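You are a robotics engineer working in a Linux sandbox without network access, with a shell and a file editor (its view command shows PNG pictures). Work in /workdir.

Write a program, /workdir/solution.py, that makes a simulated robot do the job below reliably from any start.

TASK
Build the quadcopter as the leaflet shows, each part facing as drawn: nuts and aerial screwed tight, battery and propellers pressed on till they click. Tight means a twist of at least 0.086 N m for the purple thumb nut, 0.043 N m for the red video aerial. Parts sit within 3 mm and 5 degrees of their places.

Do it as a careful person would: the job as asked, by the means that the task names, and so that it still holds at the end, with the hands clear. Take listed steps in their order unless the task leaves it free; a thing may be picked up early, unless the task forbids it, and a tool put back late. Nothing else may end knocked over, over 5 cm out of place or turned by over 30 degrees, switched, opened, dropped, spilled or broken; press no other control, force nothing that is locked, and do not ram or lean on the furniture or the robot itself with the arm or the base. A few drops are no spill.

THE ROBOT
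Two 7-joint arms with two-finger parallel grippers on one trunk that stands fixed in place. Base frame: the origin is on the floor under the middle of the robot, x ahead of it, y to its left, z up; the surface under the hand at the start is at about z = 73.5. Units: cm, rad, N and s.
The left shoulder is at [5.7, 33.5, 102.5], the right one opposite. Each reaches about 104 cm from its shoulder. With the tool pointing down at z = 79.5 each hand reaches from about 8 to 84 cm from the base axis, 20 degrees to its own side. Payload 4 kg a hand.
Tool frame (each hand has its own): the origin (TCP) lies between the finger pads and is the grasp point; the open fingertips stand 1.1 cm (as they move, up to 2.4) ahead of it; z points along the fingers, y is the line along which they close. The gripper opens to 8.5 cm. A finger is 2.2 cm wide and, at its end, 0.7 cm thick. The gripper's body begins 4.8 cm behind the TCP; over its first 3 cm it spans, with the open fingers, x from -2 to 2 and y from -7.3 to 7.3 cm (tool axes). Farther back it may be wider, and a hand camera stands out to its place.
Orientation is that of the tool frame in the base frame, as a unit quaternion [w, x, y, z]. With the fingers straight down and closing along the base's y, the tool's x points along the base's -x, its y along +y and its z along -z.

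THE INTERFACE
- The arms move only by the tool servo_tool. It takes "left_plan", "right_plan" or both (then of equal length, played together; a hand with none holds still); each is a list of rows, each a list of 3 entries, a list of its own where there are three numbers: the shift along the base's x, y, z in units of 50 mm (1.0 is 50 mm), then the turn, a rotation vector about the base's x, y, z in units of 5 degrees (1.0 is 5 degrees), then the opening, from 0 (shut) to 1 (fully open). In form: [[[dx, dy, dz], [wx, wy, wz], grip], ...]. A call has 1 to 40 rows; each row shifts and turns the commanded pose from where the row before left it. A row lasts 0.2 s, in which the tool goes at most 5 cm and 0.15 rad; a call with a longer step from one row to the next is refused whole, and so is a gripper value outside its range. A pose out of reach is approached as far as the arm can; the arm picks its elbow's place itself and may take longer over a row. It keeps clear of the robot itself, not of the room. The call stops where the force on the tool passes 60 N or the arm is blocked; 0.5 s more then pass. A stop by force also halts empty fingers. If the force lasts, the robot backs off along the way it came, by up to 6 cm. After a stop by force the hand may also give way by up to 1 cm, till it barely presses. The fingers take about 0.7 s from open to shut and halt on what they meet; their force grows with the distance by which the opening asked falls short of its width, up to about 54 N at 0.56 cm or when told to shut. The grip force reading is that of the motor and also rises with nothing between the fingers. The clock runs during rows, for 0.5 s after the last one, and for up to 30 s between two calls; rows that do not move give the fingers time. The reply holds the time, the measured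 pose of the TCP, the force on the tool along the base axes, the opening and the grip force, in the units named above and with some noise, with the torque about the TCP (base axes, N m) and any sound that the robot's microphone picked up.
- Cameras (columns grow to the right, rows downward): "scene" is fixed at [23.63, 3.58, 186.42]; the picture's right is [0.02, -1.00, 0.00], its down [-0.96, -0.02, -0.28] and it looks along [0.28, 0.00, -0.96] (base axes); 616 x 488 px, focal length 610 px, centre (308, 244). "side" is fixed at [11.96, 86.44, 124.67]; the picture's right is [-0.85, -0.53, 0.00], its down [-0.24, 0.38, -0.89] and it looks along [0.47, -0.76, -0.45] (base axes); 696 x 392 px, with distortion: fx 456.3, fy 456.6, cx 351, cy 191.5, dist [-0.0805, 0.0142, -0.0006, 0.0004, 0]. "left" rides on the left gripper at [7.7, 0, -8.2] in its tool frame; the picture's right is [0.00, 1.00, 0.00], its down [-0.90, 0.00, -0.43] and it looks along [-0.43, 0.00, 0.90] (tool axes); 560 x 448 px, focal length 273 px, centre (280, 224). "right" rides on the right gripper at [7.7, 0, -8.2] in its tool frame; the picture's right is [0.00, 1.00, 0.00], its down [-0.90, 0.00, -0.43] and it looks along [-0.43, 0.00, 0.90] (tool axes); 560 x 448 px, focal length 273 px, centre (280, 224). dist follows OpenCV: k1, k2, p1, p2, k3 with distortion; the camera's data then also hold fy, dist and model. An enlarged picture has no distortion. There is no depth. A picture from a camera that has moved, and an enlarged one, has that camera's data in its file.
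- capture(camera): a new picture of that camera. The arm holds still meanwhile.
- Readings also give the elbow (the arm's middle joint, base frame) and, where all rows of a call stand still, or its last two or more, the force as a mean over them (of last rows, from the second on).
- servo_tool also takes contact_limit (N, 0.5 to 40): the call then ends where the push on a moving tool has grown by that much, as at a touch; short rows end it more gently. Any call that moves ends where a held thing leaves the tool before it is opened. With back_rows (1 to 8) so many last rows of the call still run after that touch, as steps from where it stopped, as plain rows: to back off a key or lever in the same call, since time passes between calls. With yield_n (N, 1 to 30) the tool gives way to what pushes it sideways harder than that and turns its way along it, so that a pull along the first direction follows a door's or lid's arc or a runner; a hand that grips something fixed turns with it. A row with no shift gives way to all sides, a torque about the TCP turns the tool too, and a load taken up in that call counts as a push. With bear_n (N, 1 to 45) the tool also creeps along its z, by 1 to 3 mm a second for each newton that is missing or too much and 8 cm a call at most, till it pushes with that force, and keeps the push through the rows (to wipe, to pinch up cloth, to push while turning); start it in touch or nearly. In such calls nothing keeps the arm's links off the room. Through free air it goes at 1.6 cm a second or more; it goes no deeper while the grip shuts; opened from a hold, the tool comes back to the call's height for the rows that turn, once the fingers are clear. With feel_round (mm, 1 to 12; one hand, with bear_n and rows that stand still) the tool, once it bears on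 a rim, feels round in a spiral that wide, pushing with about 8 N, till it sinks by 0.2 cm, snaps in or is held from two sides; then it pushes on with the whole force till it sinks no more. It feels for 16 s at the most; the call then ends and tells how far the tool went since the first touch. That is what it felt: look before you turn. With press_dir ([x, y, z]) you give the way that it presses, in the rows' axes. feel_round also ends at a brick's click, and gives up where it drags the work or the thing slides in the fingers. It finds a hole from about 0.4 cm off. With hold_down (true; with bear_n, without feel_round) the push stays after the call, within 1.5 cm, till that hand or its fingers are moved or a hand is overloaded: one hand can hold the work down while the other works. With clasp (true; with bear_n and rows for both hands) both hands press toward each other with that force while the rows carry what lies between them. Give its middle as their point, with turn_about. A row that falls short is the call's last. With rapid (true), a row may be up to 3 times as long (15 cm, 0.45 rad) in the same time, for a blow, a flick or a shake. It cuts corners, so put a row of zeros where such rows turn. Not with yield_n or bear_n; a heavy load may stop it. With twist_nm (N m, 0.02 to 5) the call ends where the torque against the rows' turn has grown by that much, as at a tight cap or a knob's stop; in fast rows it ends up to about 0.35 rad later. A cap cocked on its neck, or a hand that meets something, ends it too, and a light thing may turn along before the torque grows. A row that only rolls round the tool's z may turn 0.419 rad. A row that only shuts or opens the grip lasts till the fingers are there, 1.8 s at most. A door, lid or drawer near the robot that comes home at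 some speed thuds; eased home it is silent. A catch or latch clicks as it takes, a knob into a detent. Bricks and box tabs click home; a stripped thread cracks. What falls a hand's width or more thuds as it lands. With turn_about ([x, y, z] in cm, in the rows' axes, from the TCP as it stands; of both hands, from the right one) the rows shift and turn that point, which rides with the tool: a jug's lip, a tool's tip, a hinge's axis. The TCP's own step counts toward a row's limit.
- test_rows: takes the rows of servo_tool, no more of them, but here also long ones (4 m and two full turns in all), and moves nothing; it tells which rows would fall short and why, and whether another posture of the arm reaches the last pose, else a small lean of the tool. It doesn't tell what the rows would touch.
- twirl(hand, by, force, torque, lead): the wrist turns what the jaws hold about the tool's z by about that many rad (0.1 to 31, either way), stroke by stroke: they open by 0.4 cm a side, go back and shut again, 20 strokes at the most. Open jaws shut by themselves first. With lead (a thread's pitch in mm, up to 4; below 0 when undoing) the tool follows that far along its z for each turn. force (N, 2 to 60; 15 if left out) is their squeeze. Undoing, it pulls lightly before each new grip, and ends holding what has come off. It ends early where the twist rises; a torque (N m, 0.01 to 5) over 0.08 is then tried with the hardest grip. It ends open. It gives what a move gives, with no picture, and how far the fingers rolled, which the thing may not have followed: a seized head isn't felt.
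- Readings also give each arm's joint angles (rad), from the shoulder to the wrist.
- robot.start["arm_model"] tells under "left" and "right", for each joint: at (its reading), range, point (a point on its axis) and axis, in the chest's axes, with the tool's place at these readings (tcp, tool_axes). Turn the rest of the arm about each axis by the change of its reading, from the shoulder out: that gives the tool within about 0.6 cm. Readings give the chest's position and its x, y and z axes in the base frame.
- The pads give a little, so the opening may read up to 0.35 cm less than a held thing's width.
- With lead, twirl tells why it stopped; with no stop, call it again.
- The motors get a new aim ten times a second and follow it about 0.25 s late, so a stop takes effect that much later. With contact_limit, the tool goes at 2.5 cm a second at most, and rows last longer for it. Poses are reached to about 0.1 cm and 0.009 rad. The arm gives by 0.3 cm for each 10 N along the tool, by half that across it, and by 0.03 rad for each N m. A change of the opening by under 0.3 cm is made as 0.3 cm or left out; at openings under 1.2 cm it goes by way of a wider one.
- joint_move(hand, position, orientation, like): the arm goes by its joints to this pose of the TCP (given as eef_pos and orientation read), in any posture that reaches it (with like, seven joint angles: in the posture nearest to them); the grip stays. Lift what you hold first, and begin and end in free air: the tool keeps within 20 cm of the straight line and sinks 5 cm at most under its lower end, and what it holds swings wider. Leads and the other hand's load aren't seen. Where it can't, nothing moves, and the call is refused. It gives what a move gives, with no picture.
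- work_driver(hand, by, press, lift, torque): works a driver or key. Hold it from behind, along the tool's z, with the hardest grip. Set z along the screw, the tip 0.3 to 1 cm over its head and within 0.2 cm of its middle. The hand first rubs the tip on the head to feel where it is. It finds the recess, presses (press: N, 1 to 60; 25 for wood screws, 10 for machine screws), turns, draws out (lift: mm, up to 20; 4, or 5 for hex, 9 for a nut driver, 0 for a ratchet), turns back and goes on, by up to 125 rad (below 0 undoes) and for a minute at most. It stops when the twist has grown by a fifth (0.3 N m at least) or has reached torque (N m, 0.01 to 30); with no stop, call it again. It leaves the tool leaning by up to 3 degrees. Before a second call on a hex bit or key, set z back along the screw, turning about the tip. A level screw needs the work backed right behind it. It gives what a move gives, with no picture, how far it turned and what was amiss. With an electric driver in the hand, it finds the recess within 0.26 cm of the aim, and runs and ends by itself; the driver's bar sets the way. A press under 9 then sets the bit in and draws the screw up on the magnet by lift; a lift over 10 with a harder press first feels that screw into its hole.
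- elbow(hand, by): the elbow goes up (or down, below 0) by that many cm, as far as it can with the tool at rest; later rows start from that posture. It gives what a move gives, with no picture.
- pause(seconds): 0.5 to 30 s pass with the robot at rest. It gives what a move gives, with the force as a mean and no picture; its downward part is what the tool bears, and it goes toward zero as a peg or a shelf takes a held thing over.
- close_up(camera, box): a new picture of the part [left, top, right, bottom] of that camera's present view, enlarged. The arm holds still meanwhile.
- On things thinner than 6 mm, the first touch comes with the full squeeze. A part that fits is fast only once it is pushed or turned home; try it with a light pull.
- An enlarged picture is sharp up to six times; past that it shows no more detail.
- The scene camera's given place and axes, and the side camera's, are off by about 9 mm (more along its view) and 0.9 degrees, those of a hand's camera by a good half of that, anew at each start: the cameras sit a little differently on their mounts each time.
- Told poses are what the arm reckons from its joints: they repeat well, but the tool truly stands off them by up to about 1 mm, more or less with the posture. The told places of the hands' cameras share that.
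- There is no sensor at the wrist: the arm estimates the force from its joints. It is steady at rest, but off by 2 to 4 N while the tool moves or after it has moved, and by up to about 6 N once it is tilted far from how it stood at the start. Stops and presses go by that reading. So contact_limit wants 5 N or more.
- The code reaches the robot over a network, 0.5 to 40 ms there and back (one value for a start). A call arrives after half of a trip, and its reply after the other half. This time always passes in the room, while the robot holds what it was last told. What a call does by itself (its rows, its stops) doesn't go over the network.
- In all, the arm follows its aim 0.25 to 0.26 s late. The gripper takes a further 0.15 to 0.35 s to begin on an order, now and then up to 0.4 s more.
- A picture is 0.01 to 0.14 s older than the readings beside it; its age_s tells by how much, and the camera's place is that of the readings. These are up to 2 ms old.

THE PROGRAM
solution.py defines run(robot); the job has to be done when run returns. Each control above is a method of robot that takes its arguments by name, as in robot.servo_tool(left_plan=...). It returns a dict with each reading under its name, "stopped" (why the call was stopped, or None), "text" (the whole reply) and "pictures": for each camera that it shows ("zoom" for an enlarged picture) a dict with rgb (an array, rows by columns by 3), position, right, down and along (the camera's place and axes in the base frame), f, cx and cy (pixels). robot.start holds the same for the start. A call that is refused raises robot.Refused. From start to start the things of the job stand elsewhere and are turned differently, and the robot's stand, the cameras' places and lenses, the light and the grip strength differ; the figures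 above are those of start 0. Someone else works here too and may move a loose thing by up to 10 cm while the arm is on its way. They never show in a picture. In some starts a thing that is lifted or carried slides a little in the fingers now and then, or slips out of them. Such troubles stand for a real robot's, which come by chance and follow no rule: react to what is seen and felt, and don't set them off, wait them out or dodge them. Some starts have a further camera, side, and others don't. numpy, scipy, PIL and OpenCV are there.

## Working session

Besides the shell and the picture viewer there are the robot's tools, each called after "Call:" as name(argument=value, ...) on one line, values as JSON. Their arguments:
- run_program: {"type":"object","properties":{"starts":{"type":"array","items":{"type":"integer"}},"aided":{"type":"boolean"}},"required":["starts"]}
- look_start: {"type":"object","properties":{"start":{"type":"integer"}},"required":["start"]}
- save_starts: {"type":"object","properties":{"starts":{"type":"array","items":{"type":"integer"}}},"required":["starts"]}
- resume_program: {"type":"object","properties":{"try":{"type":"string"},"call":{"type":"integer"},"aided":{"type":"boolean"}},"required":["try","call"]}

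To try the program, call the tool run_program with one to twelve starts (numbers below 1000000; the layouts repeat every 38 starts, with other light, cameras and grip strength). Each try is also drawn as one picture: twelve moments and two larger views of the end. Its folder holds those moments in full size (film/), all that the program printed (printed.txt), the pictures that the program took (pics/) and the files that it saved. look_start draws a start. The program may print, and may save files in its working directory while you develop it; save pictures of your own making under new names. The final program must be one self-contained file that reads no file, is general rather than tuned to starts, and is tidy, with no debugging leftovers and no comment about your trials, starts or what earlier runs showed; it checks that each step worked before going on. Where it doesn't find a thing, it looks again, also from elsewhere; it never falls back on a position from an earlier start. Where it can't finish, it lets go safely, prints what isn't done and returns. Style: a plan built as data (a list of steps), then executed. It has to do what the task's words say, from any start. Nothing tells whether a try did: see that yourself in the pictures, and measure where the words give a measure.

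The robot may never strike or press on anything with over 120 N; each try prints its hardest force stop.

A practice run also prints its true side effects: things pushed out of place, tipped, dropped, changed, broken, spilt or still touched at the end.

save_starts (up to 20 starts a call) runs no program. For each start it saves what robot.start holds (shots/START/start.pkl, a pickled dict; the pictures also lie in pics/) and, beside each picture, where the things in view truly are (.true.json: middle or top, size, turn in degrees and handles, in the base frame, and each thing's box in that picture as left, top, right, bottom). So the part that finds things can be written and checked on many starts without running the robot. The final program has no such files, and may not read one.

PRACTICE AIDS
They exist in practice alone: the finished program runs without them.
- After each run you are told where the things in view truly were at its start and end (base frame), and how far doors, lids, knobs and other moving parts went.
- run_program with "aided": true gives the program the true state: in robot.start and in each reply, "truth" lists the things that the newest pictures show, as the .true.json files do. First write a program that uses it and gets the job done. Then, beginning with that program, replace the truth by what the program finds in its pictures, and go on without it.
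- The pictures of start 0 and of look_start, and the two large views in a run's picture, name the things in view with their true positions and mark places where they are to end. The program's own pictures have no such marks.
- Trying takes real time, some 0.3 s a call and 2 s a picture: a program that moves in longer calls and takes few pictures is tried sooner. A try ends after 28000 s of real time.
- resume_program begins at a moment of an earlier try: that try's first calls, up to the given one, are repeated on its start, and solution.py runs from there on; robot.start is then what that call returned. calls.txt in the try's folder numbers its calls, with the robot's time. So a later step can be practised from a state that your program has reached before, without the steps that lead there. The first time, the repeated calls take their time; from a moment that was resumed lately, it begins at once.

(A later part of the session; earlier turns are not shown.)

```bash
cd /workdir; cat src/l_handle.py src/m_build.py src/z_run.py; cat dev/dbg.py dev/quick.py dev/build.sh
```

```text
# ----------------------------------------------------------------------------
# Handling: taking parts up and setting them down.
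# ----------------------------------------------------------------------------

MOST_MOVES = 12


class Handler(Observer):
    site = None

    def approach(self, transfer):
        transfer.hand.opening = min(FULL_OPENING, transfer.grip.width + 2.5)
        self.travel(transfer.hand, transfer.part.pose @ transfer.hold @ shift(z=-4.5))

    def grasp(self, transfer):
        part, hand, grip = transfer.part, transfer.hand, transfer.grip
        tool, load_pose = part.pose @ transfer.hold, None
        hand.opening = transfer.opening
        hand.go(tool @ shift(z=-3.5), tool @ shift(z=-2.5))
        if hand.go(tool, contact_limit=8):
            hand.set_opening(0)
            if abs(hand.width + 0.1 - grip.width) < 0.35:
                load_pose = self.measure_grasp(hand, part, grip)
        if load_pose is None:
            hand.shunned.append((tool, 0.9))
            hand.set_opening(max(transfer.opening, hand.width))
            hand.go(tool @ shift(z=-5))
            raise Trouble(f"the fingers did not get hold of the {part.kind.name}")
        part.pose = hand.tool @ load_pose
        hand.load, hand.grip, hand.load_pose, hand.origin = part, grip, load_pose, part.pose

    def take(self, transfer):
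        """Take up a part as planned; False if it lies so differently that it has to be planned anew."""
        part, hand, planned = transfer.part, transfer.hand, transfer.part.pose
        self.approach(transfer)
        self.spot(hand, part)
        if not part.kind.period:
            part.pose = part.pose @ turn("z", yaw_of(inverse(part.pose) @ planned))
        if apart(part.shape, planned, part.pose) > 0.8:
            return False
        self.grasp(transfer)
        hand.slide(1.5 * UP)
        self.check_load(hand)
        return True

    def lower(self, hand, goal, force=8):
        """Lower the load toward a pose till it touches; how high above that pose it is then."""
        hand.go(shift(z=hand.tool[2, 3] - (goal @ inverse(hand.load_pose))[2, 3]) @ goal @ inverse(hand.load_pose))
        hand.slide(-(self.height_over(hand, goal) + 1.0) * UP, 0.2, contact_limit=force)
        self.check_load(hand)
        return self.height_over(hand, goal)

    def height_over(self, hand, goal):
        return (hand.tool @ hand.load_pose)[2, 3] - goal[2, 3]

    def release(self, hand):
        if hand.load:
            hand.load.pose, hand.load = hand.tool @ hand.load_pose, None
            hand.set_opening(hand.grip.width + 0.7)
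        hand.slide(-4.5 * hand.tool[:3, 2])

    def set_down(self, hand, goal):
        part = hand.load
        self.travel(hand, shift(z=1.2) @ goal @ inverse(hand.load_pose))
        self.measure_load(hand, hand.shoot_at(apply(hand.tool @ hand.load_pose, part.shape.points)))
        hand.go(shift(z=0.8) @ goal @ inverse(hand.load_pose))
        if self.lower(hand, goal, 6) > 0.35:
            raise Trouble(f"the {part.kind.name} met something where it was to be set down")
        self.release(hand)
        part.pose = goal
        self.spot(hand, part)

    def let_go(self, hand):
        """Put back what the hand holds, and raise the hand."""
        if hand.load and hand.load.base is None:
            hand.slide(1.5 * UP)
            self.check_load(hand)
            goal = best_berth(self.bench, hand, self.site)
            self.head_for(hand, shift(z=1.5) @ goal @ inverse(hand.load_pose))
            self.lower(hand, goal, 6)
        if hand.load:
            self.release(hand)
        if hand.tool[2, 3] < TABLE + 18:
            hand.slide((TABLE + 18 - hand.tool[2, 3]) * UP)

    def carry(self, part, choose):
        """Move a part as the choice has it, choosing anew if it is found elsewhere."""
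        for _ in range(4):
            transfer = choose()
            if transfer is None:
                raise Trouble(f"there is no way to take the {part.kind.name}")
            if self.take(transfer):
                return self.set_down(transfer.hand, transfer.goal)
        raise Trouble(f"the {part.kind.name} keeps moving")

    def rake(self, part):
        """Draw a part over the table with the fingertips, to where it may be taken."""
        for measured in (False, True):
            choice = best_rake(self.bench, self.hands, part)
            if choice is None:
                raise Trouble(f"there is no way to take the {part.kind.name}")
            hand, tool, way = choice
            hand.opening = RAKE_OPENING
            self.travel(hand, shift(z=4) @ tool)
            if not measured:
                self.spot(hand, part)
        if hand.go(tool, contact_limit=6):
            hand.slide(way, 0.5, contact_limit=10)
        hand.slide(8 * UP)
        self.review()

    def move_aside(self, part):
        """Set a part down in a better place. If it can't be taken, move a neighbour instead, or rake it."""
        bench = self.bench
        for mover in [part, *bench.neighbours(part.shape, part.pose, 4.0, [part])]:
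            if can_be_taken(bench, self.hands, mover, mover.pose):
                step = next(step for step in PLAN if step.kind is mover.kind and step.name not in bench.built)
                seats = [flat(*self.site, TABLE) @ place_in_drone(step) @ turn("z", spin) for spin in mover.kind.spins]
                return self.carry(mover, lambda: best_relay(bench, self.hands, mover, self.site, seats))
        self.rake(part)

    def prepare_site(self):
        """Choose where to build, clear that place and bring the bottom plate there."""
        bench = self.bench
        self.site = best_site(bench, self.hands)
        goal = flat(*self.site, TABLE)
        moved = apart(BOTTOM.shape, goal, bench.base.pose) > 0.5
        for _ in range(MOST_MOVES):
            hampering = [part for part in bench.loose()
                         if in_the_way(self.site, part, part.pose) and (moved or part.kind not in EARLY)]
            if moved and not hampering and not can_be_taken(bench, self.hands, bench.base, bench.base.pose):
                hampering = bench.neighbours(BOTTOM.shape, bench.base.pose, 4.0)
            if not hampering:
                break
            self.move_aside(hampering[0])
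        if moved:
            self.carry(bench.base, lambda: best_transfer(bench, self.hands, bench.base, bench.base.pose, [goal], False))


# ----------------------------------------------------------------------------
# Building: mounting one part after the other.
# ----------------------------------------------------------------------------

PITCH = 0.7
SNUG, TIGHT, AMPLE = 0.05, 0.12, 0.25
NUDGES = [(0, 0), (0, 0), (0.12, 0), (-0.06, 0.1), (-0.06, -0.1)]


class Mounting:
    """One step of the plan, done with a part that the hand has taken."""

    def __init__(self, handler, step, transfer):
        self.handler, self.step, self.hand = handler, step, transfer.hand
        self.part, self.host = transfer.part, handler.bench.built[step.host]
        self.seat_on_host = inverse(self.host.pose) @ transfer.goal

    @property
    def seat(self):
        return self.host.pose @ self.seat_on_host

    def insert(self):
        """Lower the load over its pins, trying again a little aside if it lands on top of them."""
        hand, step = self.hand, self.step
        self.handler.travel(hand, shift(z=step.lead + 1.0) @ self.seat @ inverse(hand.load_pose))
        for nudge in NUDGES:
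            height = self.handler.lower(hand, self.line_up(shift(*nudge)))
            if height < step.stop + 0.25:
                self.part.pose = hand.tool @ hand.load_pose
                self.part.ride_on(self.handler.bench.base)
                return
            hand.slide((step.lead + 0.6 - height) * UP)
        raise Trouble(f"the {step.name} does not go down onto its seat")

    def line_up(self, nudge):
        """Bring the load just over its seat, by pictures that show both; the pose to lower it to."""
        hand, part = self.hand, self.part
        for attempt in range(4):
            view = hand.shoot_at(np.r_[self.host.cloud, apply(hand.tool @ hand.load_pose, part.shape.points)], 0.3)
            self.handler.measure_load(hand, view)
            self.handler.measure_host(hand, view, self.host, 0.3 if attempt else 1.0)
            goal = self.seat @ nudge
            if not part.kind.period:
                goal = goal @ turn("z", yaw_of(inverse(goal) @ part.pose))
            off = inverse(goal) @ part.pose
            if attempt and np.linalg.norm(off[:2, 3]) < 0.07 and abs(yaw_of(off)) < 0.7:
                break
            hand.go(shift(z=self.step.lead + 0.35) @ goal @ inverse(hand.load_pose))
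            self.handler.check_load(hand)
        return goal

    def screw(self):
        """Twirl the load down till it is snug, with the fingers centred anew between spells, and tighten it."""
        hand, part = self.hand, self.part
        grip_height = hand.tool[2, 3] - part.pose[2, 3]
        hand.load = None
        for _ in range(8):
            reply = hand.send("twirl", hand=hand.name, by=13, force=15, torque=SNUG, lead=PITCH)
            hand.opening = max(hand.width, hand.grip.width + 0.7)
            height = self.measure()[2, 3]
            starts = np.array([tool_at(apply(self.seat, (0, 0, max(0, height) + grip_height)), yaw_of(hand.tool @ DOWN) + back)
                               for back in (0, 45, 90)])
            hand.go(starts[np.argmin(np.maximum(hand.strain(starts), hand.strain(starts @ turn("z", self.step.tightening))))])
            if reply["stopped"] and height < 0.22 and self.tighten() > TIGHT:
                return
        raise Trouble(f"the {self.step.name} does not screw tight")

    def tighten(self):
        """Turn on with the hardest grip, pushing so that the drone does not turn along; the twist reached (N m)."""
        hand, twists, reached = self.hand, [], 0.0
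        hand.set_opening(0)
        hand.bear(self.step.push)
        while len(twists) < 8 and reached < AMPLE:
            hand.play([hand.row(rotation=-np.radians(self.step.tightening / 8) * UP)], bear_n=self.step.push)
            twists.append(hand.reading("wrist_torque")[2])
            reached = max(reached, sum(twists[-3:]) / 3)
        hand.bear(1)
        hand.set_opening(hand.grip.width + 0.7)
        return reached

    def press(self):
        """Press the load down, harder and harder, till it clicks."""
        hand = self.hand
        for force in (20, 33, 45, 45):
            if not hand.clicked:
                hand.bear(force)
        for _ in range(3):
            if not hand.clicked:
                hand.slide(-0.25 * UP)
        hand.bear(1, 8)

    def measure(self):
        """Measure the part on the drone; its pose as seen from its seat."""
        hand, part, step = self.hand, self.part, self.step
        view = hand.shoot_at(np.r_[self.host.cloud, part.cloud], 0.3)
        self.handler.measure_host(hand, view, self.host, 0.8)
        guesses = [shift(z=z) @ self.seat for z in np.arange(0, step.stop + step.lead, 0.3)]
        slack = THREADED if step.fastening == "screw" else LOOSELY_SEATED
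        found = best_fit(view, part.shape, guesses, self.handler.surroundings(hand, view, part), slack, 0.4, enough=0.6)
        if found.score < SURE:
            part.ride_on(None)
            raise Trouble(f"the {step.name} is not on its seat")
        part.pose = found.pose
        return inverse(self.seat) @ found.pose

    def sits_right(self):
        off = self.measure()
        return np.linalg.norm(off[:3, 3]) < 0.25 and tilt_of(off) < 4 and (abs(yaw_of(off)) < 4 or not self.part.kind.period)

    def finish(self):
        """Fasten the part, let go of it and check it."""
        hand, step = self.hand, self.step
        if step.fastening == "screw":
            self.screw()
        if step.fastening == "press":
            self.press()
        self.handler.release(hand)
        if not self.sits_right():
            raise Trouble(f"the {step.name} does not sit right")
        if step.fastening == "press" and not hand.clicked:
            raise Trouble(f"the {step.name} did not click")
        self.part.pose = self.seat
        self.handler.bench.attach(step.name, self.part)


class Builder(Handler):
    def seats(self, step):
        return [self.bench.built[step.host].pose @ step.seat @ turn("z", spin) for spin in step.kind.spins]

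    def fetch(self, step):
        """Take up a part for a step, after moving what keeps it from going straight to its seat."""
        bench = self.bench
        for _ in range(MOST_MOVES):
            parts = [part for part in bench.loose() if part.kind is step.kind]
            if not parts or bench.base.pose is None:
                raise Trouble(f"the {BASE if parts else step.kind.name} was not found")
            self.site = np.r_[bench.base.pose[:2, 3], yaw_of(bench.base.pose)]
            seats = self.seats(step)
            options = [best_transfer(bench, self.hands, part, part.pose, seats, True) for part in parts]
            hampering = bench.neighbours(step.kind.shape, seats[0], 0.8)
            if not any(options) and not any(can_be_taken(bench, self.hands, parts[0], seat) for seat in seats):
                hampering += [part for part in bench.loose() if in_the_way(self.site, part, part.pose)]
            if hampering or not any(options):
                self.move_aside((hampering + parts)[0])
                continue
            transfer = min(filter(None, options), key=lambda option: option.cost)
            if self.take(transfer):
                return transfer
        raise Trouble(f"no {step.kind.name} could be taken up")

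    def mount(self, step):
        if self.bench.perched():
            return self.mend(step, self.bench.perched())
        mounting = Mounting(self, step, self.fetch(step))
        mounting.hand.clicked = False
        mounting.insert()
        mounting.finish()

    def mend(self, step, part):
        """Go on with a part that was left on the drone unfinished."""
        seat = min(self.seats(step), key=lambda seat: apart(part.shape, seat, part.pose))
        transfer = best_transfer(self.bench, self.hands, part, seat, [seat], True)
        if transfer is None:
            raise Trouble(f"the {step.name} can't be reached")
        mounting = Mounting(self, step, transfer)
        self.approach(transfer)
        sits_right = mounting.sits_right()
        self.grasp(transfer)
        if step.fastening == "none" and not sits_right:
            part.ride_on(None)
            transfer.hand.slide((step.lead + 0.5) * UP)
            mounting.insert()
        mounting.finish()

    def stand_clear(self):
        for hand in self.hands:
            self.let_go(hand)
        for hand in self.hands:
            self.park(hand)

    def recover(self):
        self.stand_clear()
        self.review()


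# ----------------------------------------------------------------------------
# The job.
# ----------------------------------------------------------------------------

ATTEMPTS = 8


def persist(action, remedy):
    """Try an action, with the remedy after each failure; whether it worked in the end."""
    for attempt in range(ATTEMPTS):
        try:
            if attempt:
                remedy()
            action()
            return True
        except Exception as trouble:
            report(trouble)
    return False


def report(trouble):
    print(f"Trouble: {trouble}.")


def run(robot):
    builder = Builder(robot)
    jobs = [("finding the parts", builder.survey, builder.stand_clear),
            ("clearing a place to build", builder.prepare_site, builder.recover),
            *[(f"mounting the {step.name}", partial(builder.mount, step), builder.recover) for step in PLAN]]
    while jobs and persist(*jobs[0][1:]):
        jobs.pop(0)
    persist(builder.stand_clear, builder.stand_clear)
    print("Not done: " + ", ".join(name for name, *_ in jobs) if jobs else "The quadcopter is built.")
# ---- development hooks (never in the final file)
import pickle, time, os, traceback
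DBG=dict(n=0,calls=0,fits=[],t0=time.time())
def _r(a,n=2): return np.round(np.asarray(a,float),n).tolist()
LOG=open('log.txt','w',buffering=1)
def log(*a): print(f"[{DBG['calls']}]",*a,file=LOG)
_fit=fit
def fit(views,shape,guess,others,slack,span,frame=np.eye(4)):
    r=_fit(views,shape,guess,others,slack,span,frame)
    import sys
    fr=sys._getframe(1)
    while fr.f_code.co_name in ('best_fit','<listcomp>'): fr=fr.f_back
    who=fr.f_code.co_name
    if who!='trial':
        name=next((k.name for k,_ in INVENTORY if k.shape is shape),'drone')
        d=inverse(guess)@r.pose; v=views[0]
        log(f"  fit#{v.n} {who} {name} score {r.score:.2f} n{r.seen} d{_r(r.pose[:3,3]-guess[:3,3])} rot{_r(np.degrees(to_step(r.pose@inverse(guess))[3:]),1)}")
        with open('fits.pkl','ab') as f: pickle.dump(dict(n=v.n,who=who,name=name,guess=guess,pose=r.pose,slack=slack,span=span,
            shape=name if name!='drone' else [(s.rings,s.paint) for s in shape.solids],
            others=[(next((k.name for k,_ in INVENTORY if k.shape is sh),None) or [(s.rings,s.paint) for s in sh.solids],T) for sh,T in others]),f)
    return r
_shoot=Hand.shoot
def shoot(self,*a):
    v=_shoot(self,*a); DBG['calls']+=1; v.n=DBG['calls']; os.makedirs('v',exist_ok=True)
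    cv2.imwrite(f'v/{v.n}.png',v.rgb[...,::-1])
    pickle.dump(dict(told=v.told,camera=v.camera,f=v.f,centre=v.centre,tool=v.tool,width=self.width,hand=self.name),open(f'v/{v.n}.pkl','wb'))
    return v
Hand.shoot=shoot
_send=Hand.send
def send(self,control,**k):
    r=_send(self,control,**k); DBG['calls']+=1
    rows=k.get(self.name+'_plan'); opts={a:b for a,b in k.items() if not a.endswith('_plan')}
    extra=[l for l in r['text'].split('\n') if not l.startswith(('left_','right_','time','chest','left joints','right joints'))]
    if not hasattr(self,'cmd') or r['stopped'] or not rows or set(opts)-{'contact_limit'}: self.cmd=np.array(self.reading('eef_pos'),float)
    else: self.cmd=self.cmd+5*np.sum([x[0] for x in rows],0)
    log(f"{self.name[0]} {control if not rows else len(rows)} {opts or ''} t{r['time']:.0f} p{_r(self.tool[:3,3])} e{_r(self.reading('eef_pos')-self.cmd)} w{self.width} F{self.reading('contact_force')}{' T'+str(self.reading('wrist_torque')[2]) if 'bear_n' in k else ''}".replace(', ',','),*extra)
    return r
Hand.send=send
def _trace(cls,name):
    f=getattr(cls,name)
    def g(self,*a,**k):
        log('>',name,*[x.name if hasattr(x,'name') else x.kind.name+str(_r(x.middle,1) if x.pose is not None else None) if isinstance(x,Part) else f"{x.part.kind.name}{_r(x.part.middle,1)} {x.hand.name} lean{lean_of(x.part.pose@x.hold):.0f}/{lean_of(x.goal@x.hold):.0f} open{x.opening:.1f} cost{x.cost:.2f}" if isinstance(x,Transfer) else _r(x) if isinstance(x,float) else '' for x in a],f"real {time.time()-DBG['t0']:.0f}")
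        r=f(self,*a,**k)
        if isinstance(r,(bool,float,np.floating,np.bool_)): log('<',name,round(float(r),3))
        if name=='measure': log('< seated',self.step.name,_r(r[:3,3]),'tilt',_r(tilt_of(r),1),'yaw',_r(yaw_of(r),1))
        if name in ('survey','review'): log('WORLD',*[f"{p.kind.name}{_r([*p.middle[:2],yaw_of(p.pose)],1) if p.pose is not None else None}" for p in self.bench.parts if p.base is None])
        return r
    setattr(cls,name,g)
for n in ('survey','review','calibrate','take','set_down','let_go','move_aside','prepare_site','lower','mount','mend','search','rake'):
    if hasattr(Builder,n): _trace(Builder,n)
for n in ('line_up','screw','tighten','press','measure'): _trace(Mounting,n)
_trace(Hand,'calibrate')
def save_state(b,tag):
    st=dict(calls=DBG['calls'],site=b.site,table=b.bench.table,parts=[(p.placed,p.base is not None) for p in b.bench.parts],built={k:b.bench.parts.index(p) for k,p in b.bench.built.items()},
        hands=[dict(correction=h.correction,bias=h.bias,parked=h.parked,opening=h.opening) for h in b.hands])
    st['start']={k:b.hands[0].robot.start[k] for k in ('arm_model','pictures','chest position')}
    pickle.dump(st,open(f'state_{DBG["calls"]}.pkl','wb')); log('STATE',tag)
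def load_state(b,st):
    b.site=st['site']; b.bench.table=st['table']; DBG['calls']=st['calls']
    for p,(T,on) in zip(b.bench.parts,st['parts']): p.placed=T; p.base=b.bench.base if on else None
    b.bench.built={k:b.bench.parts[i] for k,i in st['built'].items()}
    b.bench.drone=Kind('drone',[s.moved(inverse(b.bench.base.pose)@p.pose) for p in b.bench.built.values() for s in p.shape.solids])
    for h,d in zip(b.hands,st['hands']): h.__dict__.update(d)
class Proxy:
    def __init__(s,robot,extra): s.r=robot; s.start={**robot.start,**extra}
    def __getattr__(s,k): return getattr(s.r,k)
def resumed(robot,path):
    st=pickle.load(open(path,'rb')); st['calls']+=1
    b=Builder(Proxy(robot,{**robot.pause(seconds=0.5),**st['start']})); load_state(b,st); return b
def report(t):
    log('TROUBLE',t)
    if not isinstance(t,Trouble): log(traceback.format_exc()); print('BUG',DBG['calls'],repr(t)[:80])
    elif not QUIET: print(DBG['calls'],str(t)[:50])
QUIET=True
def _saving(name):
    f=getattr(Builder,name)
    def g(self,*a):
        r=f(self,*a); save_state(self,name+' '+(a[0].name if a else '')); return r
    setattr(Builder,name,g)
for n in ('survey','prepare_site','mount','review'): _saving(n)
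_review=Builder.review
def review(self):
    robot=self.hands[0].robot
    if 'truth' in robot.start:
        self.stand_clear()
        r=robot.capture(camera='scene'); DBG['calls']+=1
        os.makedirs('v',exist_ok=True); cv2.imwrite(f"v/scene{DBG['calls']}.png",r['pictures']['scene']['rgb'][...,::-1])
        old=DBG.get('truth',robot.start['truth']); DBG['truth']=r['truth']
        for t in r['truth']:
            if not any(o['name']==t['name'] and np.linalg.norm(np.subtract(o['centre'],t['centre']))<0.3 for o in old) and (t['tilt']>3 or t['foot_top_z'][0]<73.7 or np.linalg.norm(np.subtract(t['centre'][:2],self.bench.base.pose[:2,3]))>14):
                log('TRUTH',t['name'],t['centre'],'yaw',t['yaw'],'tilt',t['tilt'],'foot',t['foot_top_z'][0])
    return _review(self)
Builder.review=review
def _screw(self):
    hand=self.hand; hand.load=None
    hand.send("twirl",hand=hand.name,by=2,force=15,torque=SNUG,lead=PITCH); hand.opening=max(hand.width,hand.grip.width+0.7)
    self.seat_on_host=self.seat_on_host@shift(z=self.step.stop-0.03)
Mounting.screw=_screw
#!/bin/bash
# usage: build.sh [extra files...] -> solution.py
cd /workdir; cat src/[a-z]_*.py "$@" > solution.py; python3 -m py_compile solution.py
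```

```bash
cd /workdir; cat dev/lg.sh; grep -n "TROUBLE\|TRUTH" runs/025_start22/log.txt | cut -c1-200 | head -50; ls runs/025_start22/v/scene*
```

```text
#!/bin/bash
# lg.sh RUN from to [width]: log lines between two call numbers
awk -v a=$2 -v b=$3 '{n=substr($1,2)+0} n>=a && n<=b' /workdir/runs/$1*/log.txt | sed 's/; the commanded pose is now the measured one//; s/contact_limit/cl/; s/ real [0-9]*//; s/, /,/g; s/-0\.0\([],]\)/0\1/g; s/0\.0\([],]\)/0\1/g' | cut -c1-${4:-170}
410:[262] TROUBLE the fingers did not get hold of the top plate
417:[265] TRUTH drone bottom plate [60.2, -26.1, 76.2] yaw 26.0 tilt 0 foot 73.5
418:[265] TRUTH drone top plate [94.5, 29.9, 74.2] yaw 124.0 tilt 0 foot 73.5
419:[265] TRUTH red motor arm [68.7, -28.9, 76.0] yaw -18.0 tilt 0 foot 73.5
420:[265] TRUTH red motor arm [57.1, -34.5, 76.0] yaw -109.0 tilt 0 foot 73.5
421:[265] TRUTH white motor arm [63.0, -17.4, 76.0] yaw 72.0 tilt 0 foot 73.5
422:[265] TRUTH white motor arm [51.6, -23.0, 76.0] yaw 161.0 tilt 0 foot 73.5
423:[265] TRUTH yellow propeller [64.8, -54.2, 74.6] yaw -90.0 tilt 0 foot 73.5
920:[548] TROUBLE the yellow propeller slipped out of the fingers
947:[580] TROUBLE the yellow propeller is not where it was
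974:[612] TROUBLE the yellow propeller is not where it was
1005:[648] TROUBLE the fingers did not get hold of the yellow propeller
1032:[682] TROUBLE the fingers did not get hold of the yellow propeller
1059:[716] TROUBLE the fingers did not get hold of the yellow propeller
1082:[746] TROUBLE the yellow propeller is not where it was
1105:[776] TROUBLE the yellow propeller is not where it was
runs/025_start22/v/scene265.png
runs/025_start22/v/scene551.png
runs/025_start22/v/scene583.png
runs/025_start22/v/scene615.png
runs/025_start22/v/scene651.png
runs/025_start22/v/scene685.png
runs/025_start22/v/scene719.png
runs/025_start22/v/scene749.png
```

```bash
cd /workdir; for s in 1 5 7 9 10 12 15 19; do echo == $s; grep "TROUBLE\|TRUTH" runs/025_start$s/log.txt | cut -c1-150 | head -30; done
```

```text
== 1
== 5
[127] TROUBLE the camera is not where it was
[130] TRUTH drone bottom plate [48.1, -10.2, 76.2] yaw -1.0 tilt 0 foot 73.5
[130] TRUTH small drone camera [46.6, -37.5, 74.8] yaw 6.0 tilt 0 foot 73.5
== 7
[125] TROUBLE the fingers did not get hold of the camera
[128] TRUTH drone bottom plate [49.8, 2.0, 76.2] yaw -72.0 tilt 0 foot 73.5
[128] TRUTH yellow propeller [45.4, -26.8, 74.6] yaw 165.0 tilt 0 foot 73.5
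[161] TROUBLE the fingers did not get hold of the camera
[198] TROUBLE the fingers did not get hold of the camera
[235] TROUBLE the fingers did not get hold of the camera
[272] TROUBLE the fingers did not get hold of the camera
[309] TROUBLE the fingers did not get hold of the camera
[664] TROUBLE the drone is not where it was
[673] TRUTH drone bottom plate [50.3, 2.0, 76.2] yaw -72.0 tilt 0 foot 73.5
[673] TRUTH red motor arm [42.4, 6.2, 76.0] yaw 152.0 tilt 0 foot 73.5
[673] TRUTH red motor arm [46.2, -6.0, 76.0] yaw -119.0 tilt 0 foot 73.5
[673] TRUTH white motor arm [58.4, -2.2, 76.0] yaw -30.0 tilt 0 foot 73.5
[673] TRUTH white motor arm [54.5, 10.1, 76.0] yaw 64.0 tilt 0 foot 73.5
[673] TRUTH yellow propeller [37.9, 8.5, 78.8] yaw 153.0 tilt 0 foot 77.7
== 9
[190] TROUBLE the white arm slipped out of the fingers
[193] TRUTH red motor arm [52.6, -13.0, 76.0] yaw -44.0 tilt 0 foot 73.5
[193] TRUTH red motor arm [52.2, -0.2, 76.0] yaw 47.0 tilt 0 foot 73.5
[193] TRUTH white motor arm [60.0, 22.7, 76.0] yaw -87.0 tilt 0 foot 73.5
[193] TRUTH white motor arm [39.4, -0.6, 76.0] yaw 137.0 tilt 0 foot 73.5
[193] TRUTH red video aerial [48.1, 7.8, 77.1] yaw 45.0 tilt 0 foot 73.5
[242] TROUBLE the drone is not where it was
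[251] TRUTH drone bottom plate [59.0, 32.2, 77.2] yaw 142.0 tilt 7 foot 73.5
[251] TRUTH blue motor driver board [58.4, 31.5, 75.9] yaw 142.0 tilt 7 foot 74.9
[251] TRUTH purple flight controller [58.9, 32.0, 76.9] yaw 142.0 tilt 7 foot 76.0
[251] TRUTH small drone camera [63.2, 37.6, 77.5] yaw 142.0 tilt 7 foot 76.0
[251] TRUTH red motor arm [67.9, 33.1, 77.6] yaw 5.0 tilt 6 foot 74.7
[251] TRUTH red motor arm [57.6, 41.0, 77.7] yaw 100.0 tilt 6 foot 74.8
[251] TRUTH white motor arm [59.9, 23.1, 76.5] yaw -85.0 tilt 9 foot 73.3
[251] TRUTH white motor arm [49.9, 30.9, 76.3] yaw -171.0 tilt 6 foot 73.4
[251] TRUTH red video aerial [50.2, 11.3, 74.3] yaw 178.0 tilt 87 foot 73.0
[327] TROUBLE the white arm met something where it was to be set down
[336] TRUTH drone bottom plate [62.1, 2.4, 76.2] yaw 5.0 tilt 0 foot 73.5
[336] TRUTH blue motor driver board [62.1, 3.4, 75.0] yaw 5.0 tilt 0 foot 74.4
[336] TRUTH purple flight controller [62.2, 2.6, 76.0] yaw 5.0 tilt 0 foot 75.4
[336] TRUTH small drone camera [62.8, -4.4, 75.7] yaw 5.0 tilt 0 foot 74.4
[336] TRUTH red motor arm [56.4, -4.4, 76.0] yaw -128.0 tilt 0 foot 73.5
[336] TRUTH red motor arm [69.1, -3.2, 76.0] yaw -39.0 tilt 0 foot 73.5
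[336] TRUTH white motor arm [62.2, 7.7, 78.0] yaw 29.0 tilt 2 foot 75.3
[336] TRUTH white motor arm [67.9, 9.5, 76.0] yaw 50.0 tilt 0 foot 73.5
[336] TRUTH purple thumb nut [54.7, 17.6, 74.4] yaw 83.0 tilt 0 foot 73.5
[336] TRUTH red video aerial [51.5, 10.9, 74.3] yaw -15.0 tilt 87 foot 73.0
[517] TROUBLE the thumb nut slipped out of the fingers
[520] TRUTH drone bottom plate [61.4, 2.1, 76.2] yaw 3.0 tilt 0 foot 73.5
[520] TRUTH red motor arm [55.4, -4.5, 76.0] yaw -130.0 tilt 0 foot 73.5
== 10
== 12
== 15
[494] TROUBLE the top plate is not where it was
[497] TRUTH drone bottom plate [59.9, -25.9, 76.2] yaw -96.0 tilt 0 foot 73.5
[497] TRUTH drone top plate [48.7, 32.5, 74.2] yaw 152.0 tilt 0 foot 73.5
[497] TRUTH red motor arm [53.0, -31.6, 76.0] yaw -142.0 tilt 0 foot 73.5
[497] TRUTH red motor arm [54.3, -19.0, 76.0] yaw 129.0 tilt 0 foot 73.5
[497] TRUTH white motor arm [65.7, -33.0, 76.0] yaw -51.0 tilt 0 foot 73.5
[497] TRUTH white motor arm [67.1, -20.2, 76.0] yaw 40.0 tilt 0 foot 73.5
[497] TRUTH yellow propeller [65.3, 33.4, 74.6] yaw -135.0 tilt 0 foot 73.5
== 19
[102] TROUBLE the thumb nut is not where it was
[105] TRUTH red motor arm [65.9, -46.0, 76.0] yaw -89.0 tilt 0 foot 73.5
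[105] TRUTH white motor arm [65.9, -23.9, 76.0] yaw -120.0 tilt 0 foot 73.5
[105] TRUTH purple thumb nut [65.1, 28.5, 74.4] yaw 58.0 tilt 0 foot 73.5
[105] TRUTH red video aerial [52.0, 8.0, 74.3] yaw -68.0 tilt 88 foot 73.1
```

```bash
cd /workdir
dev/lg.sh 025_start22 535 660 150 | grep -v "servo\|^\[[0-9]*\] [lr] [0-9]* *t" | head -70; dev/lg.sh 025_start22 540 551 170; cat dev/show1.py dev/show.py dev/lib.py dev/st.py dev/x2.py
```

```text
[535] > lower right  
[537] r 9 {'cl': 6} t824 p[66.32,-50.43,76.97] e[0,0,0] w1.36 F[-2.1,1.4,-1.0] stopped in row 7 (right hand): the force on the tool changed by as much
[537] < lower 0.0
[540]   fit#540 spot yellow propeller score 0.96 n797 d[0.01,0.02,0] rot[0,0,0.2]
[540] > take yellow propeller[68.0,-50,74.6] right lean0/0 open2.9 cost0.04
[542]   fit#542 spot yellow propeller score 0.95 n972 d[-0.06,0.01,0] rot[0,0,0]
[544] r 1 {'cl': 8} t834 p[66.63,-50.74,76.66] e[-0.1,0.05,-0.08] w2.92 F[-2.4,0.3,-0.2]
[546]   fit#546 measure_grasp yellow propeller score 0.94 n701 d[0.08,-0.02,0] rot[0,0.1,-0.1]
[547] < take 1.0
[548] TROUBLE the yellow propeller slipped out of the fingers
[548] > let_go left
[548] > let_go right
[550] > let_go left
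[550] > let_go right
[551] > review
[576] WORLD leaflet[94.3,-10.9,2.6] bottom plate[60.1,-26.2,-63.9] yellow propeller[70.6,-12.3,18.8] blue propeller[52.5,-50.7,62.9] stand[76.1,17.3,0
[576] STATE review 
[576] > mount rear left propeller
[576] > take yellow propeller[70.6,-12.3,74.6] right lean0/0 open2.9 cost0.15
[578]   fit#578 spot yellow propeller score 0.39 n768 d[-0.21,1.06,0] rot[0,0,-0.1]
[578] < take 0.0
[578] > take yellow propeller[70.4,-11.2,74.6] right lean0/0 open2.9 cost0.16
[580]   fit#580 spot yellow propeller score 0.12 n925 d[-0.68,-0.66,0] rot[0,0,-0.4]
[580] TROUBLE the yellow propeller is not where it was
[580] > let_go left
[580] > let_go right
[582] > let_go left
[582] > let_go right
[583] > review
[608] WORLD leaflet[94.3,-10.9,2.6] bottom plate[60.2,-26.3,-63.8] yellow propeller[70.6,-12.3,18.8] blue propeller[52.5,-50.8,62.9] stand[76.1,17.3,0
[608] STATE review 
[608] > mount rear left propeller
[608] > take yellow propeller[70.6,-12.3,74.6] right lean0/0 open2.9 cost0.15
[610]   fit#610 spot yellow propeller score 0.43 n995 d[-0.79,-0.18,0] rot[0,0,0.3]
[610] < take 0.0
[610] > take yellow propeller[69.8,-12.5,74.6] right lean0/0 open2.2 cost0.16
[612]   fit#612 spot yellow propeller score 0.37 n781 d[0.44,0.72,0] rot[0,0,1.7]
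[612] TROUBLE the yellow propeller is not where it was
[612] > let_go left
[612] > let_go right
[614] > let_go left
[614] > let_go right
[615] > review
[640] WORLD leaflet[94.3,-10.9,2.6] bottom plate[60.2,-26.3,-63.9] yellow propeller[70.6,-12.3,18.8] blue propeller[52.5,-50.8,62.9] stand[76.1,17.3,0
[640] STATE review 
[640] > mount rear left propeller
[640] > take yellow propeller[70.6,-12.3,74.6] right lean0/0 open2.9 cost0.15
[642]   fit#642 spot yellow propeller score 0.39 n1002 d[-0.81,-0.12,0] rot[0,0,-0.2]
[642] < take 0.0
[642] > take yellow propeller[69.8,-12.5,74.6] right lean0/0 open2.9 cost0.12
[644]   fit#644 spot yellow propeller score 0.40 n960 d[-0.06,0.17,0] rot[0,0,0]
[646] r 1 {'cl': 8} t1011 p[68.34,-12.85,77.74] e[0,0,0] w2.92 F[-1.7,0.5,-1.5] stopped in row 1 (right hand): the force on the tool changed by as muc
[648] TROUBLE the fingers did not get hold of the yellow propeller
[648] > let_go left
[648] > let_go right
[650] > let_go left
[650] > let_go right
[651] > review
[540]   fit#540 spot yellow propeller score 0.96 n797 d[0.01,0.02,0] rot[0,0,0.2]
[540] > take yellow propeller[68.0,-50,74.6] right lean0/0 open2.9 cost0.04
[541] r 18  t831 p[66.74,-50.71,81.25] e[-0.01,0.08,0.02] w3.92 F[-1.1,-0.5,-0.5]
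[542]   fit#542 spot yellow propeller score 0.95 n972 d[-0.06,0.01,0] rot[0,0,0]
[543] r 2  t832 p[66.53,-50.77,79.14] e[-0.1,0.05,-0.04] w2.92 F[-1.2,1.4,-0.8]
[544] r 1 {'cl': 8} t834 p[66.63,-50.74,76.66] e[-0.1,0.05,-0.08] w2.92 F[-2.4,0.3,-0.2]
[545] r 1  t835 p[66.7,-50.7,76.73] e[-0.03,0.09,-0.01] w1.36 F[-2.1,1.3,-1.1]
[546]   fit#546 measure_grasp yellow propeller score 0.94 n701 d[0.08,-0.02,0] rot[0,0.1,-0.1]
[547] r 1  t836 p[66.62,-50.72,78.22] e[-0.12,0.09,-0.04] w1.36 F[-1.6,1.5,-0.9]
[547] < take 1.0
[548] r 18  t840 p[64.31,-14.39,85.94] e[0,0,0] w0.0 F[-0.5,0.8,-1.3] heard: thud stopped in row 17 (right hand): the held thing left the tool
[548] TROUBLE the yellow propeller slipped out of the fingers
[548] > let_go left
[548] > let_go right
[549] r 3  t841 p[64.34,-14.43,91.42] e[0.03,-0.04,-0.08] w0.0 F[-1.3,1.2,-2.2]
[550] r 27  t847 p[38.08,-53.93,105.52] e[0.11,0.03,-0.07] w0.0 F[-1.5,1.0,-1.7]
[550] > let_go left
[550] > let_go right
[551] > review
"""show1.py RUN:n[r] ... : first fit's result on each picture, cropped to the part"""
import os
exec(open('/workdir/dev/show.py').read().split("if __name__")[0])
ims=[]
for a in sys.argv[1:]:
    r,n=a.split(':'); raw=n.endswith('r'); refit=n.endswith('f'); n=int(n.rstrip('rf')); d=f'/workdir/runs/{r}'; v=getview(d,n); f=[f for f in getfits(d) if f['n']==n][0]
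    shape=KN[f['name']].shape if f['name'] in KN else sh(f['shape']); oth=[(sh(s),T) for s,T in f['others']]; T=f['pose']
    if refit: r=fit([v],shape,f['guess'],oth,f['slack'],f['span'],v.tool if f['who']=='measure_load' else np.eye(4)); T=r.pose; print(a,round(r.score,2))
    u=v.project(apply(T,shape.points)); c=(u.min(0)+u.max(0))/2; h=min(224,(u.max(0)-u.min(0)).max()/2+12); z=max(1,int(round(224/h)))
    im=cv2.resize((255*(v.rgb/255.)**0.8).astype(np.uint8),None,fx=z,fy=z,interpolation=cv2.INTER_CUBIC)
    if not raw: im=draw(v,shape,T,oth,im=im,zoom=z)
    ims.append(cv2.resize(cv2.getRectSubPix(im,(int(2*h*z),)*2,tuple(map(float,c*z))),(400,400),interpolation=cv2.INTER_AREA))
montage(ims,'/workdir/dev/m.png',4,None,sys.argv[1:])
"""show.py RUN n1 n2 ... : overlay of the fits on pictures n (append 'r' for raw)"""
import os
exec(open('/workdir/dev/lib.py').read())
KN={k.name:k for k,_ in INVENTORY}
def rundir(r): return sorted(glob.glob(f'/workdir/runs/{r}*'))[0] if not os.path.isdir(f'/workdir/runs/{r}') else f'/workdir/runs/{r}'
import os
def getview(d,n):
    m=pickle.load(open(f'{d}/v/{n}.pkl','rb')); T=m['told']
    v=View(dict(rgb=cv2.imread(f'{d}/v/{n}.png')[...,::-1].copy(),position=T[:3,3],right=T[:3,0],down=T[:3,1],along=T[:3,2],f=m['f'],cx=m['centre'][0]+.5,cy=m['centre'][1]+.5))
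    v.camera=m['camera']; v.tool=m['tool']; v.width=m['width']; v.n=n; return v
def getfits(d):
    out=[]
    if os.path.exists(f'{d}/fits.pkl'):
      with open(f'{d}/fits.pkl','rb') as f:
        while True:
            try: out.append(pickle.load(f))
            except EOFError: break
    return out
def sh(x): return KN[x].shape if isinstance(x,str) else Shape([Solid(r,p) for r,p in x])
if __name__=='__main__':
    d=rundir(sys.argv[1]); F=getfits(d); ims=[]
    for a in sys.argv[2:]:
        n=int(a.rstrip('r')); v=getview(d,n); im=cv2.resize((255*(v.rgb/255.)**0.8).astype(np.uint8),None,fx=1,fy=1)
        if not a.endswith('r'):
            last={f['name']:f for f in F if f['n']==n}
            for f in last.values(): im=draw(v,sh(f['shape']),f['pose'],[(sh(s),T) for s,T in f['others']],im=im)
        ims.append(im)
    montage(ims,'/workdir/dev/m.png',min(3,len(ims)) if len(ims)!=4 else 2,None,sys.argv[2:])
import sys,glob,pickle,json,time
sys.path.insert(0,'/workdir/dev')
for f in sorted(glob.glob('/workdir/src/[a-z]_*.py')): exec(compile(open(f).read(),f,'exec'))
from montage import montage
def draw(view,shape,T,others=(),col=(255,0,255),im=None,zoom=1,span=0.1):
    if im is None: im=cv2.resize((255*(view.rgb/255.)**0.8).astype(np.uint8),None,fx=zoom,fy=zoom,interpolation=cv2.INTER_CUBIC)
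    o=Outline(view,shape,T,others,count=3000)
    if len(o):
        g,t=Matches(view,o,T,span).misfit(T,0.4*span)
        for u,tt in zip((view.project(apply(T,o.points))+0.5)*zoom-0.5,t):
            cv2.circle(im,(int(u[0]*16),int(u[1]*16)),12,(0,255,255) if tt>0.2 else col,-1,cv2.LINE_AA,4)
    return im
def wire(view,solids,T,im=None,col=(255,0,255),zoom=1):
    if im is None: im=cv2.resize((255*(view.rgb/255.)**0.7).astype(np.uint8),None,fx=zoom,fy=zoom,interpolation=cv2.INTER_CUBIC)
    sh=Shape(solids); u=(view.project(apply(T,sh.points))+.5)*zoom-.5
    for e in sh.edges: cv2.line(im,tuple(np.int32(u[e[0]]*16)),tuple(np.int32(u[e[1]]*16)),col,1,cv2.LINE_AA,4)
    return im
def truth(s):
    out={}
    for f in glob.glob(f'/workdir/shots/{s}/pics/*.true.json'):
        d=json.load(open(f))
        for a in (d if isinstance(d,list) else d['things']): out[(a['name'],tuple(a['centre']))]=a
    return list(out.values())
def plan_view(b,extra=(),box=(20,110,-66,66),k=5):
    im=np.full((int((box[1]-box[0])*k),int((box[3]-box[2])*k),3),90,np.uint8)
    px=lambda P:np.int32(np.c_[(box[3]-P[:,1])*k,(box[1]-P[:,0])*k])
    cv2.fillConvexPoly(im,px(b.table),(100,140,112))
    items=[(p.shape,p.pose) for p in b.known()]+list(extra)
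    sol=[(apply(T,s.rings.reshape(-1,3)),s.paint) for shp,T in items for s in shp.solids]
    for P,c in sorted(sol,key=lambda a:a[0][:,2].max()):
        h=cv2.convexHull(px(P))
        if c=='unsure': cv2.polylines(im,[h],True,(255,0,255))
        else: cv2.fillConvexPoly(im,h,PAINTS[c])
    for y in (33.5,-33.5): cv2.circle(im,tuple(map(int,px(np.array([[5.7,y]]))[0])),int(72*k),(255,255,255))
    return im
exec(open('/workdir/dev/lib.py').read())
class R: pass
def builder(path):
    st=pickle.load(open(path,'rb')); r=R(); r.start={**pickle.load(open('/workdir/shots/0/start.pkl','rb')),**st['start']}
    b=Builder(r)
    b.site=st['site']; b.bench.table=st['table']
    for p,(T,on) in zip(b.bench.parts,st['parts']): p.placed=T; p.base=b.bench.base if on else None
    b.bench.built={k:b.bench.parts[i] for k,i in st['built'].items()}
    b.bench.drone=Kind('drone',[s.moved(inverse(b.bench.base.pose)@p.pose) for p in b.bench.built.values() for s in p.shape.solids])
    for h,d in zip(b.hands,st['hands']): h.__dict__.update(d)
    return b
def run(robot):
    b=resumed(robot,'/workdir/runs/013_start0/state_260.pkl')
    try:
        h,g=b.hands
        def nut():
            r=robot.capture(camera='left'); r=robot.capture(camera='scene') if not any('aerial' in t['name'] for t in r['truth']) else r
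            t={t['name']:t for t in r.get('truth',[])}
            n,p=t['red video aerial'],t['drone top plate']
            return n['centre'][2],n['tilt'],p['yaw'],wrap(n['yaw']-p['yaw'])
        print(nut())
        h.set_opening(0); print(nut())
        h.bear(15)
        for k in range(14):
            rs=[h.play([h.row(rotation=(0,0,-0.027))],bear_n=15) for j in range(6)]
            print(round(yaw_of(h.tool)),round(np.mean([r['left_wrist_torque'][2] for r in rs]),2),h.width,round(h.tool[2,3],2),nut(),[r['heard'] for r in rs if 'heard' in r])
        h.bear(1); h.set_opening(2.6); h.slide(5*UP)
    except Exception: traceback.print_exc(limit=-2)
```

View /workdir/runs/025_start22/v/scene551.png

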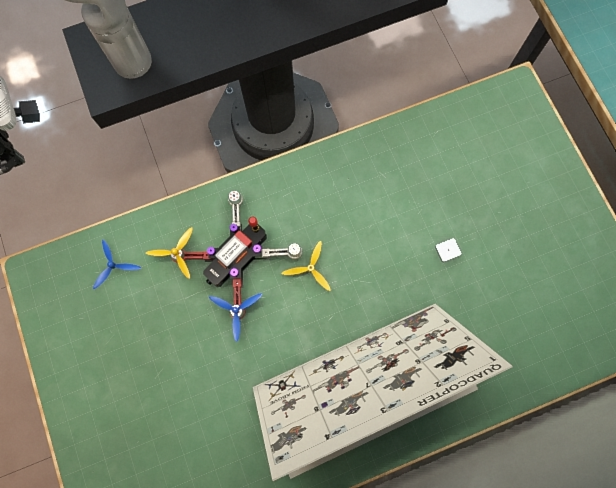

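```bash
cd /workdir; python3 dev/show.py 025_start22 578r 610r 644r 644; grep -c . runs/025_start22/log.txt; tail -5 runs/025_start22/printed.txt; ls runs/025_start22/
```

```text
1109
Not done: mounting the rear left propeller, mounting the rear right propeller
calls.txt
film
film.png
fits.pkl
log.txt
pics
printed.txt
solution.py
state_115.pkl
state_131.pkl
state_170.pkl
state_186.pkl
state_219.pkl
state_236.pkl
state_255.pkl
state_290.pkl
state_323.pkl
state_341.pkl
state_357.pkl
state_375.pkl
state_412.pkl
state_460.pkl
state_480.pkl
state_504.pkl
state_525.pkl
state_53.pkl
state_576.pkl
state_608.pkl
state_640.pkl
state_676.pkl
state_710.pkl
state_744.pkl
state_774.pkl
state_99.pkl
v
```

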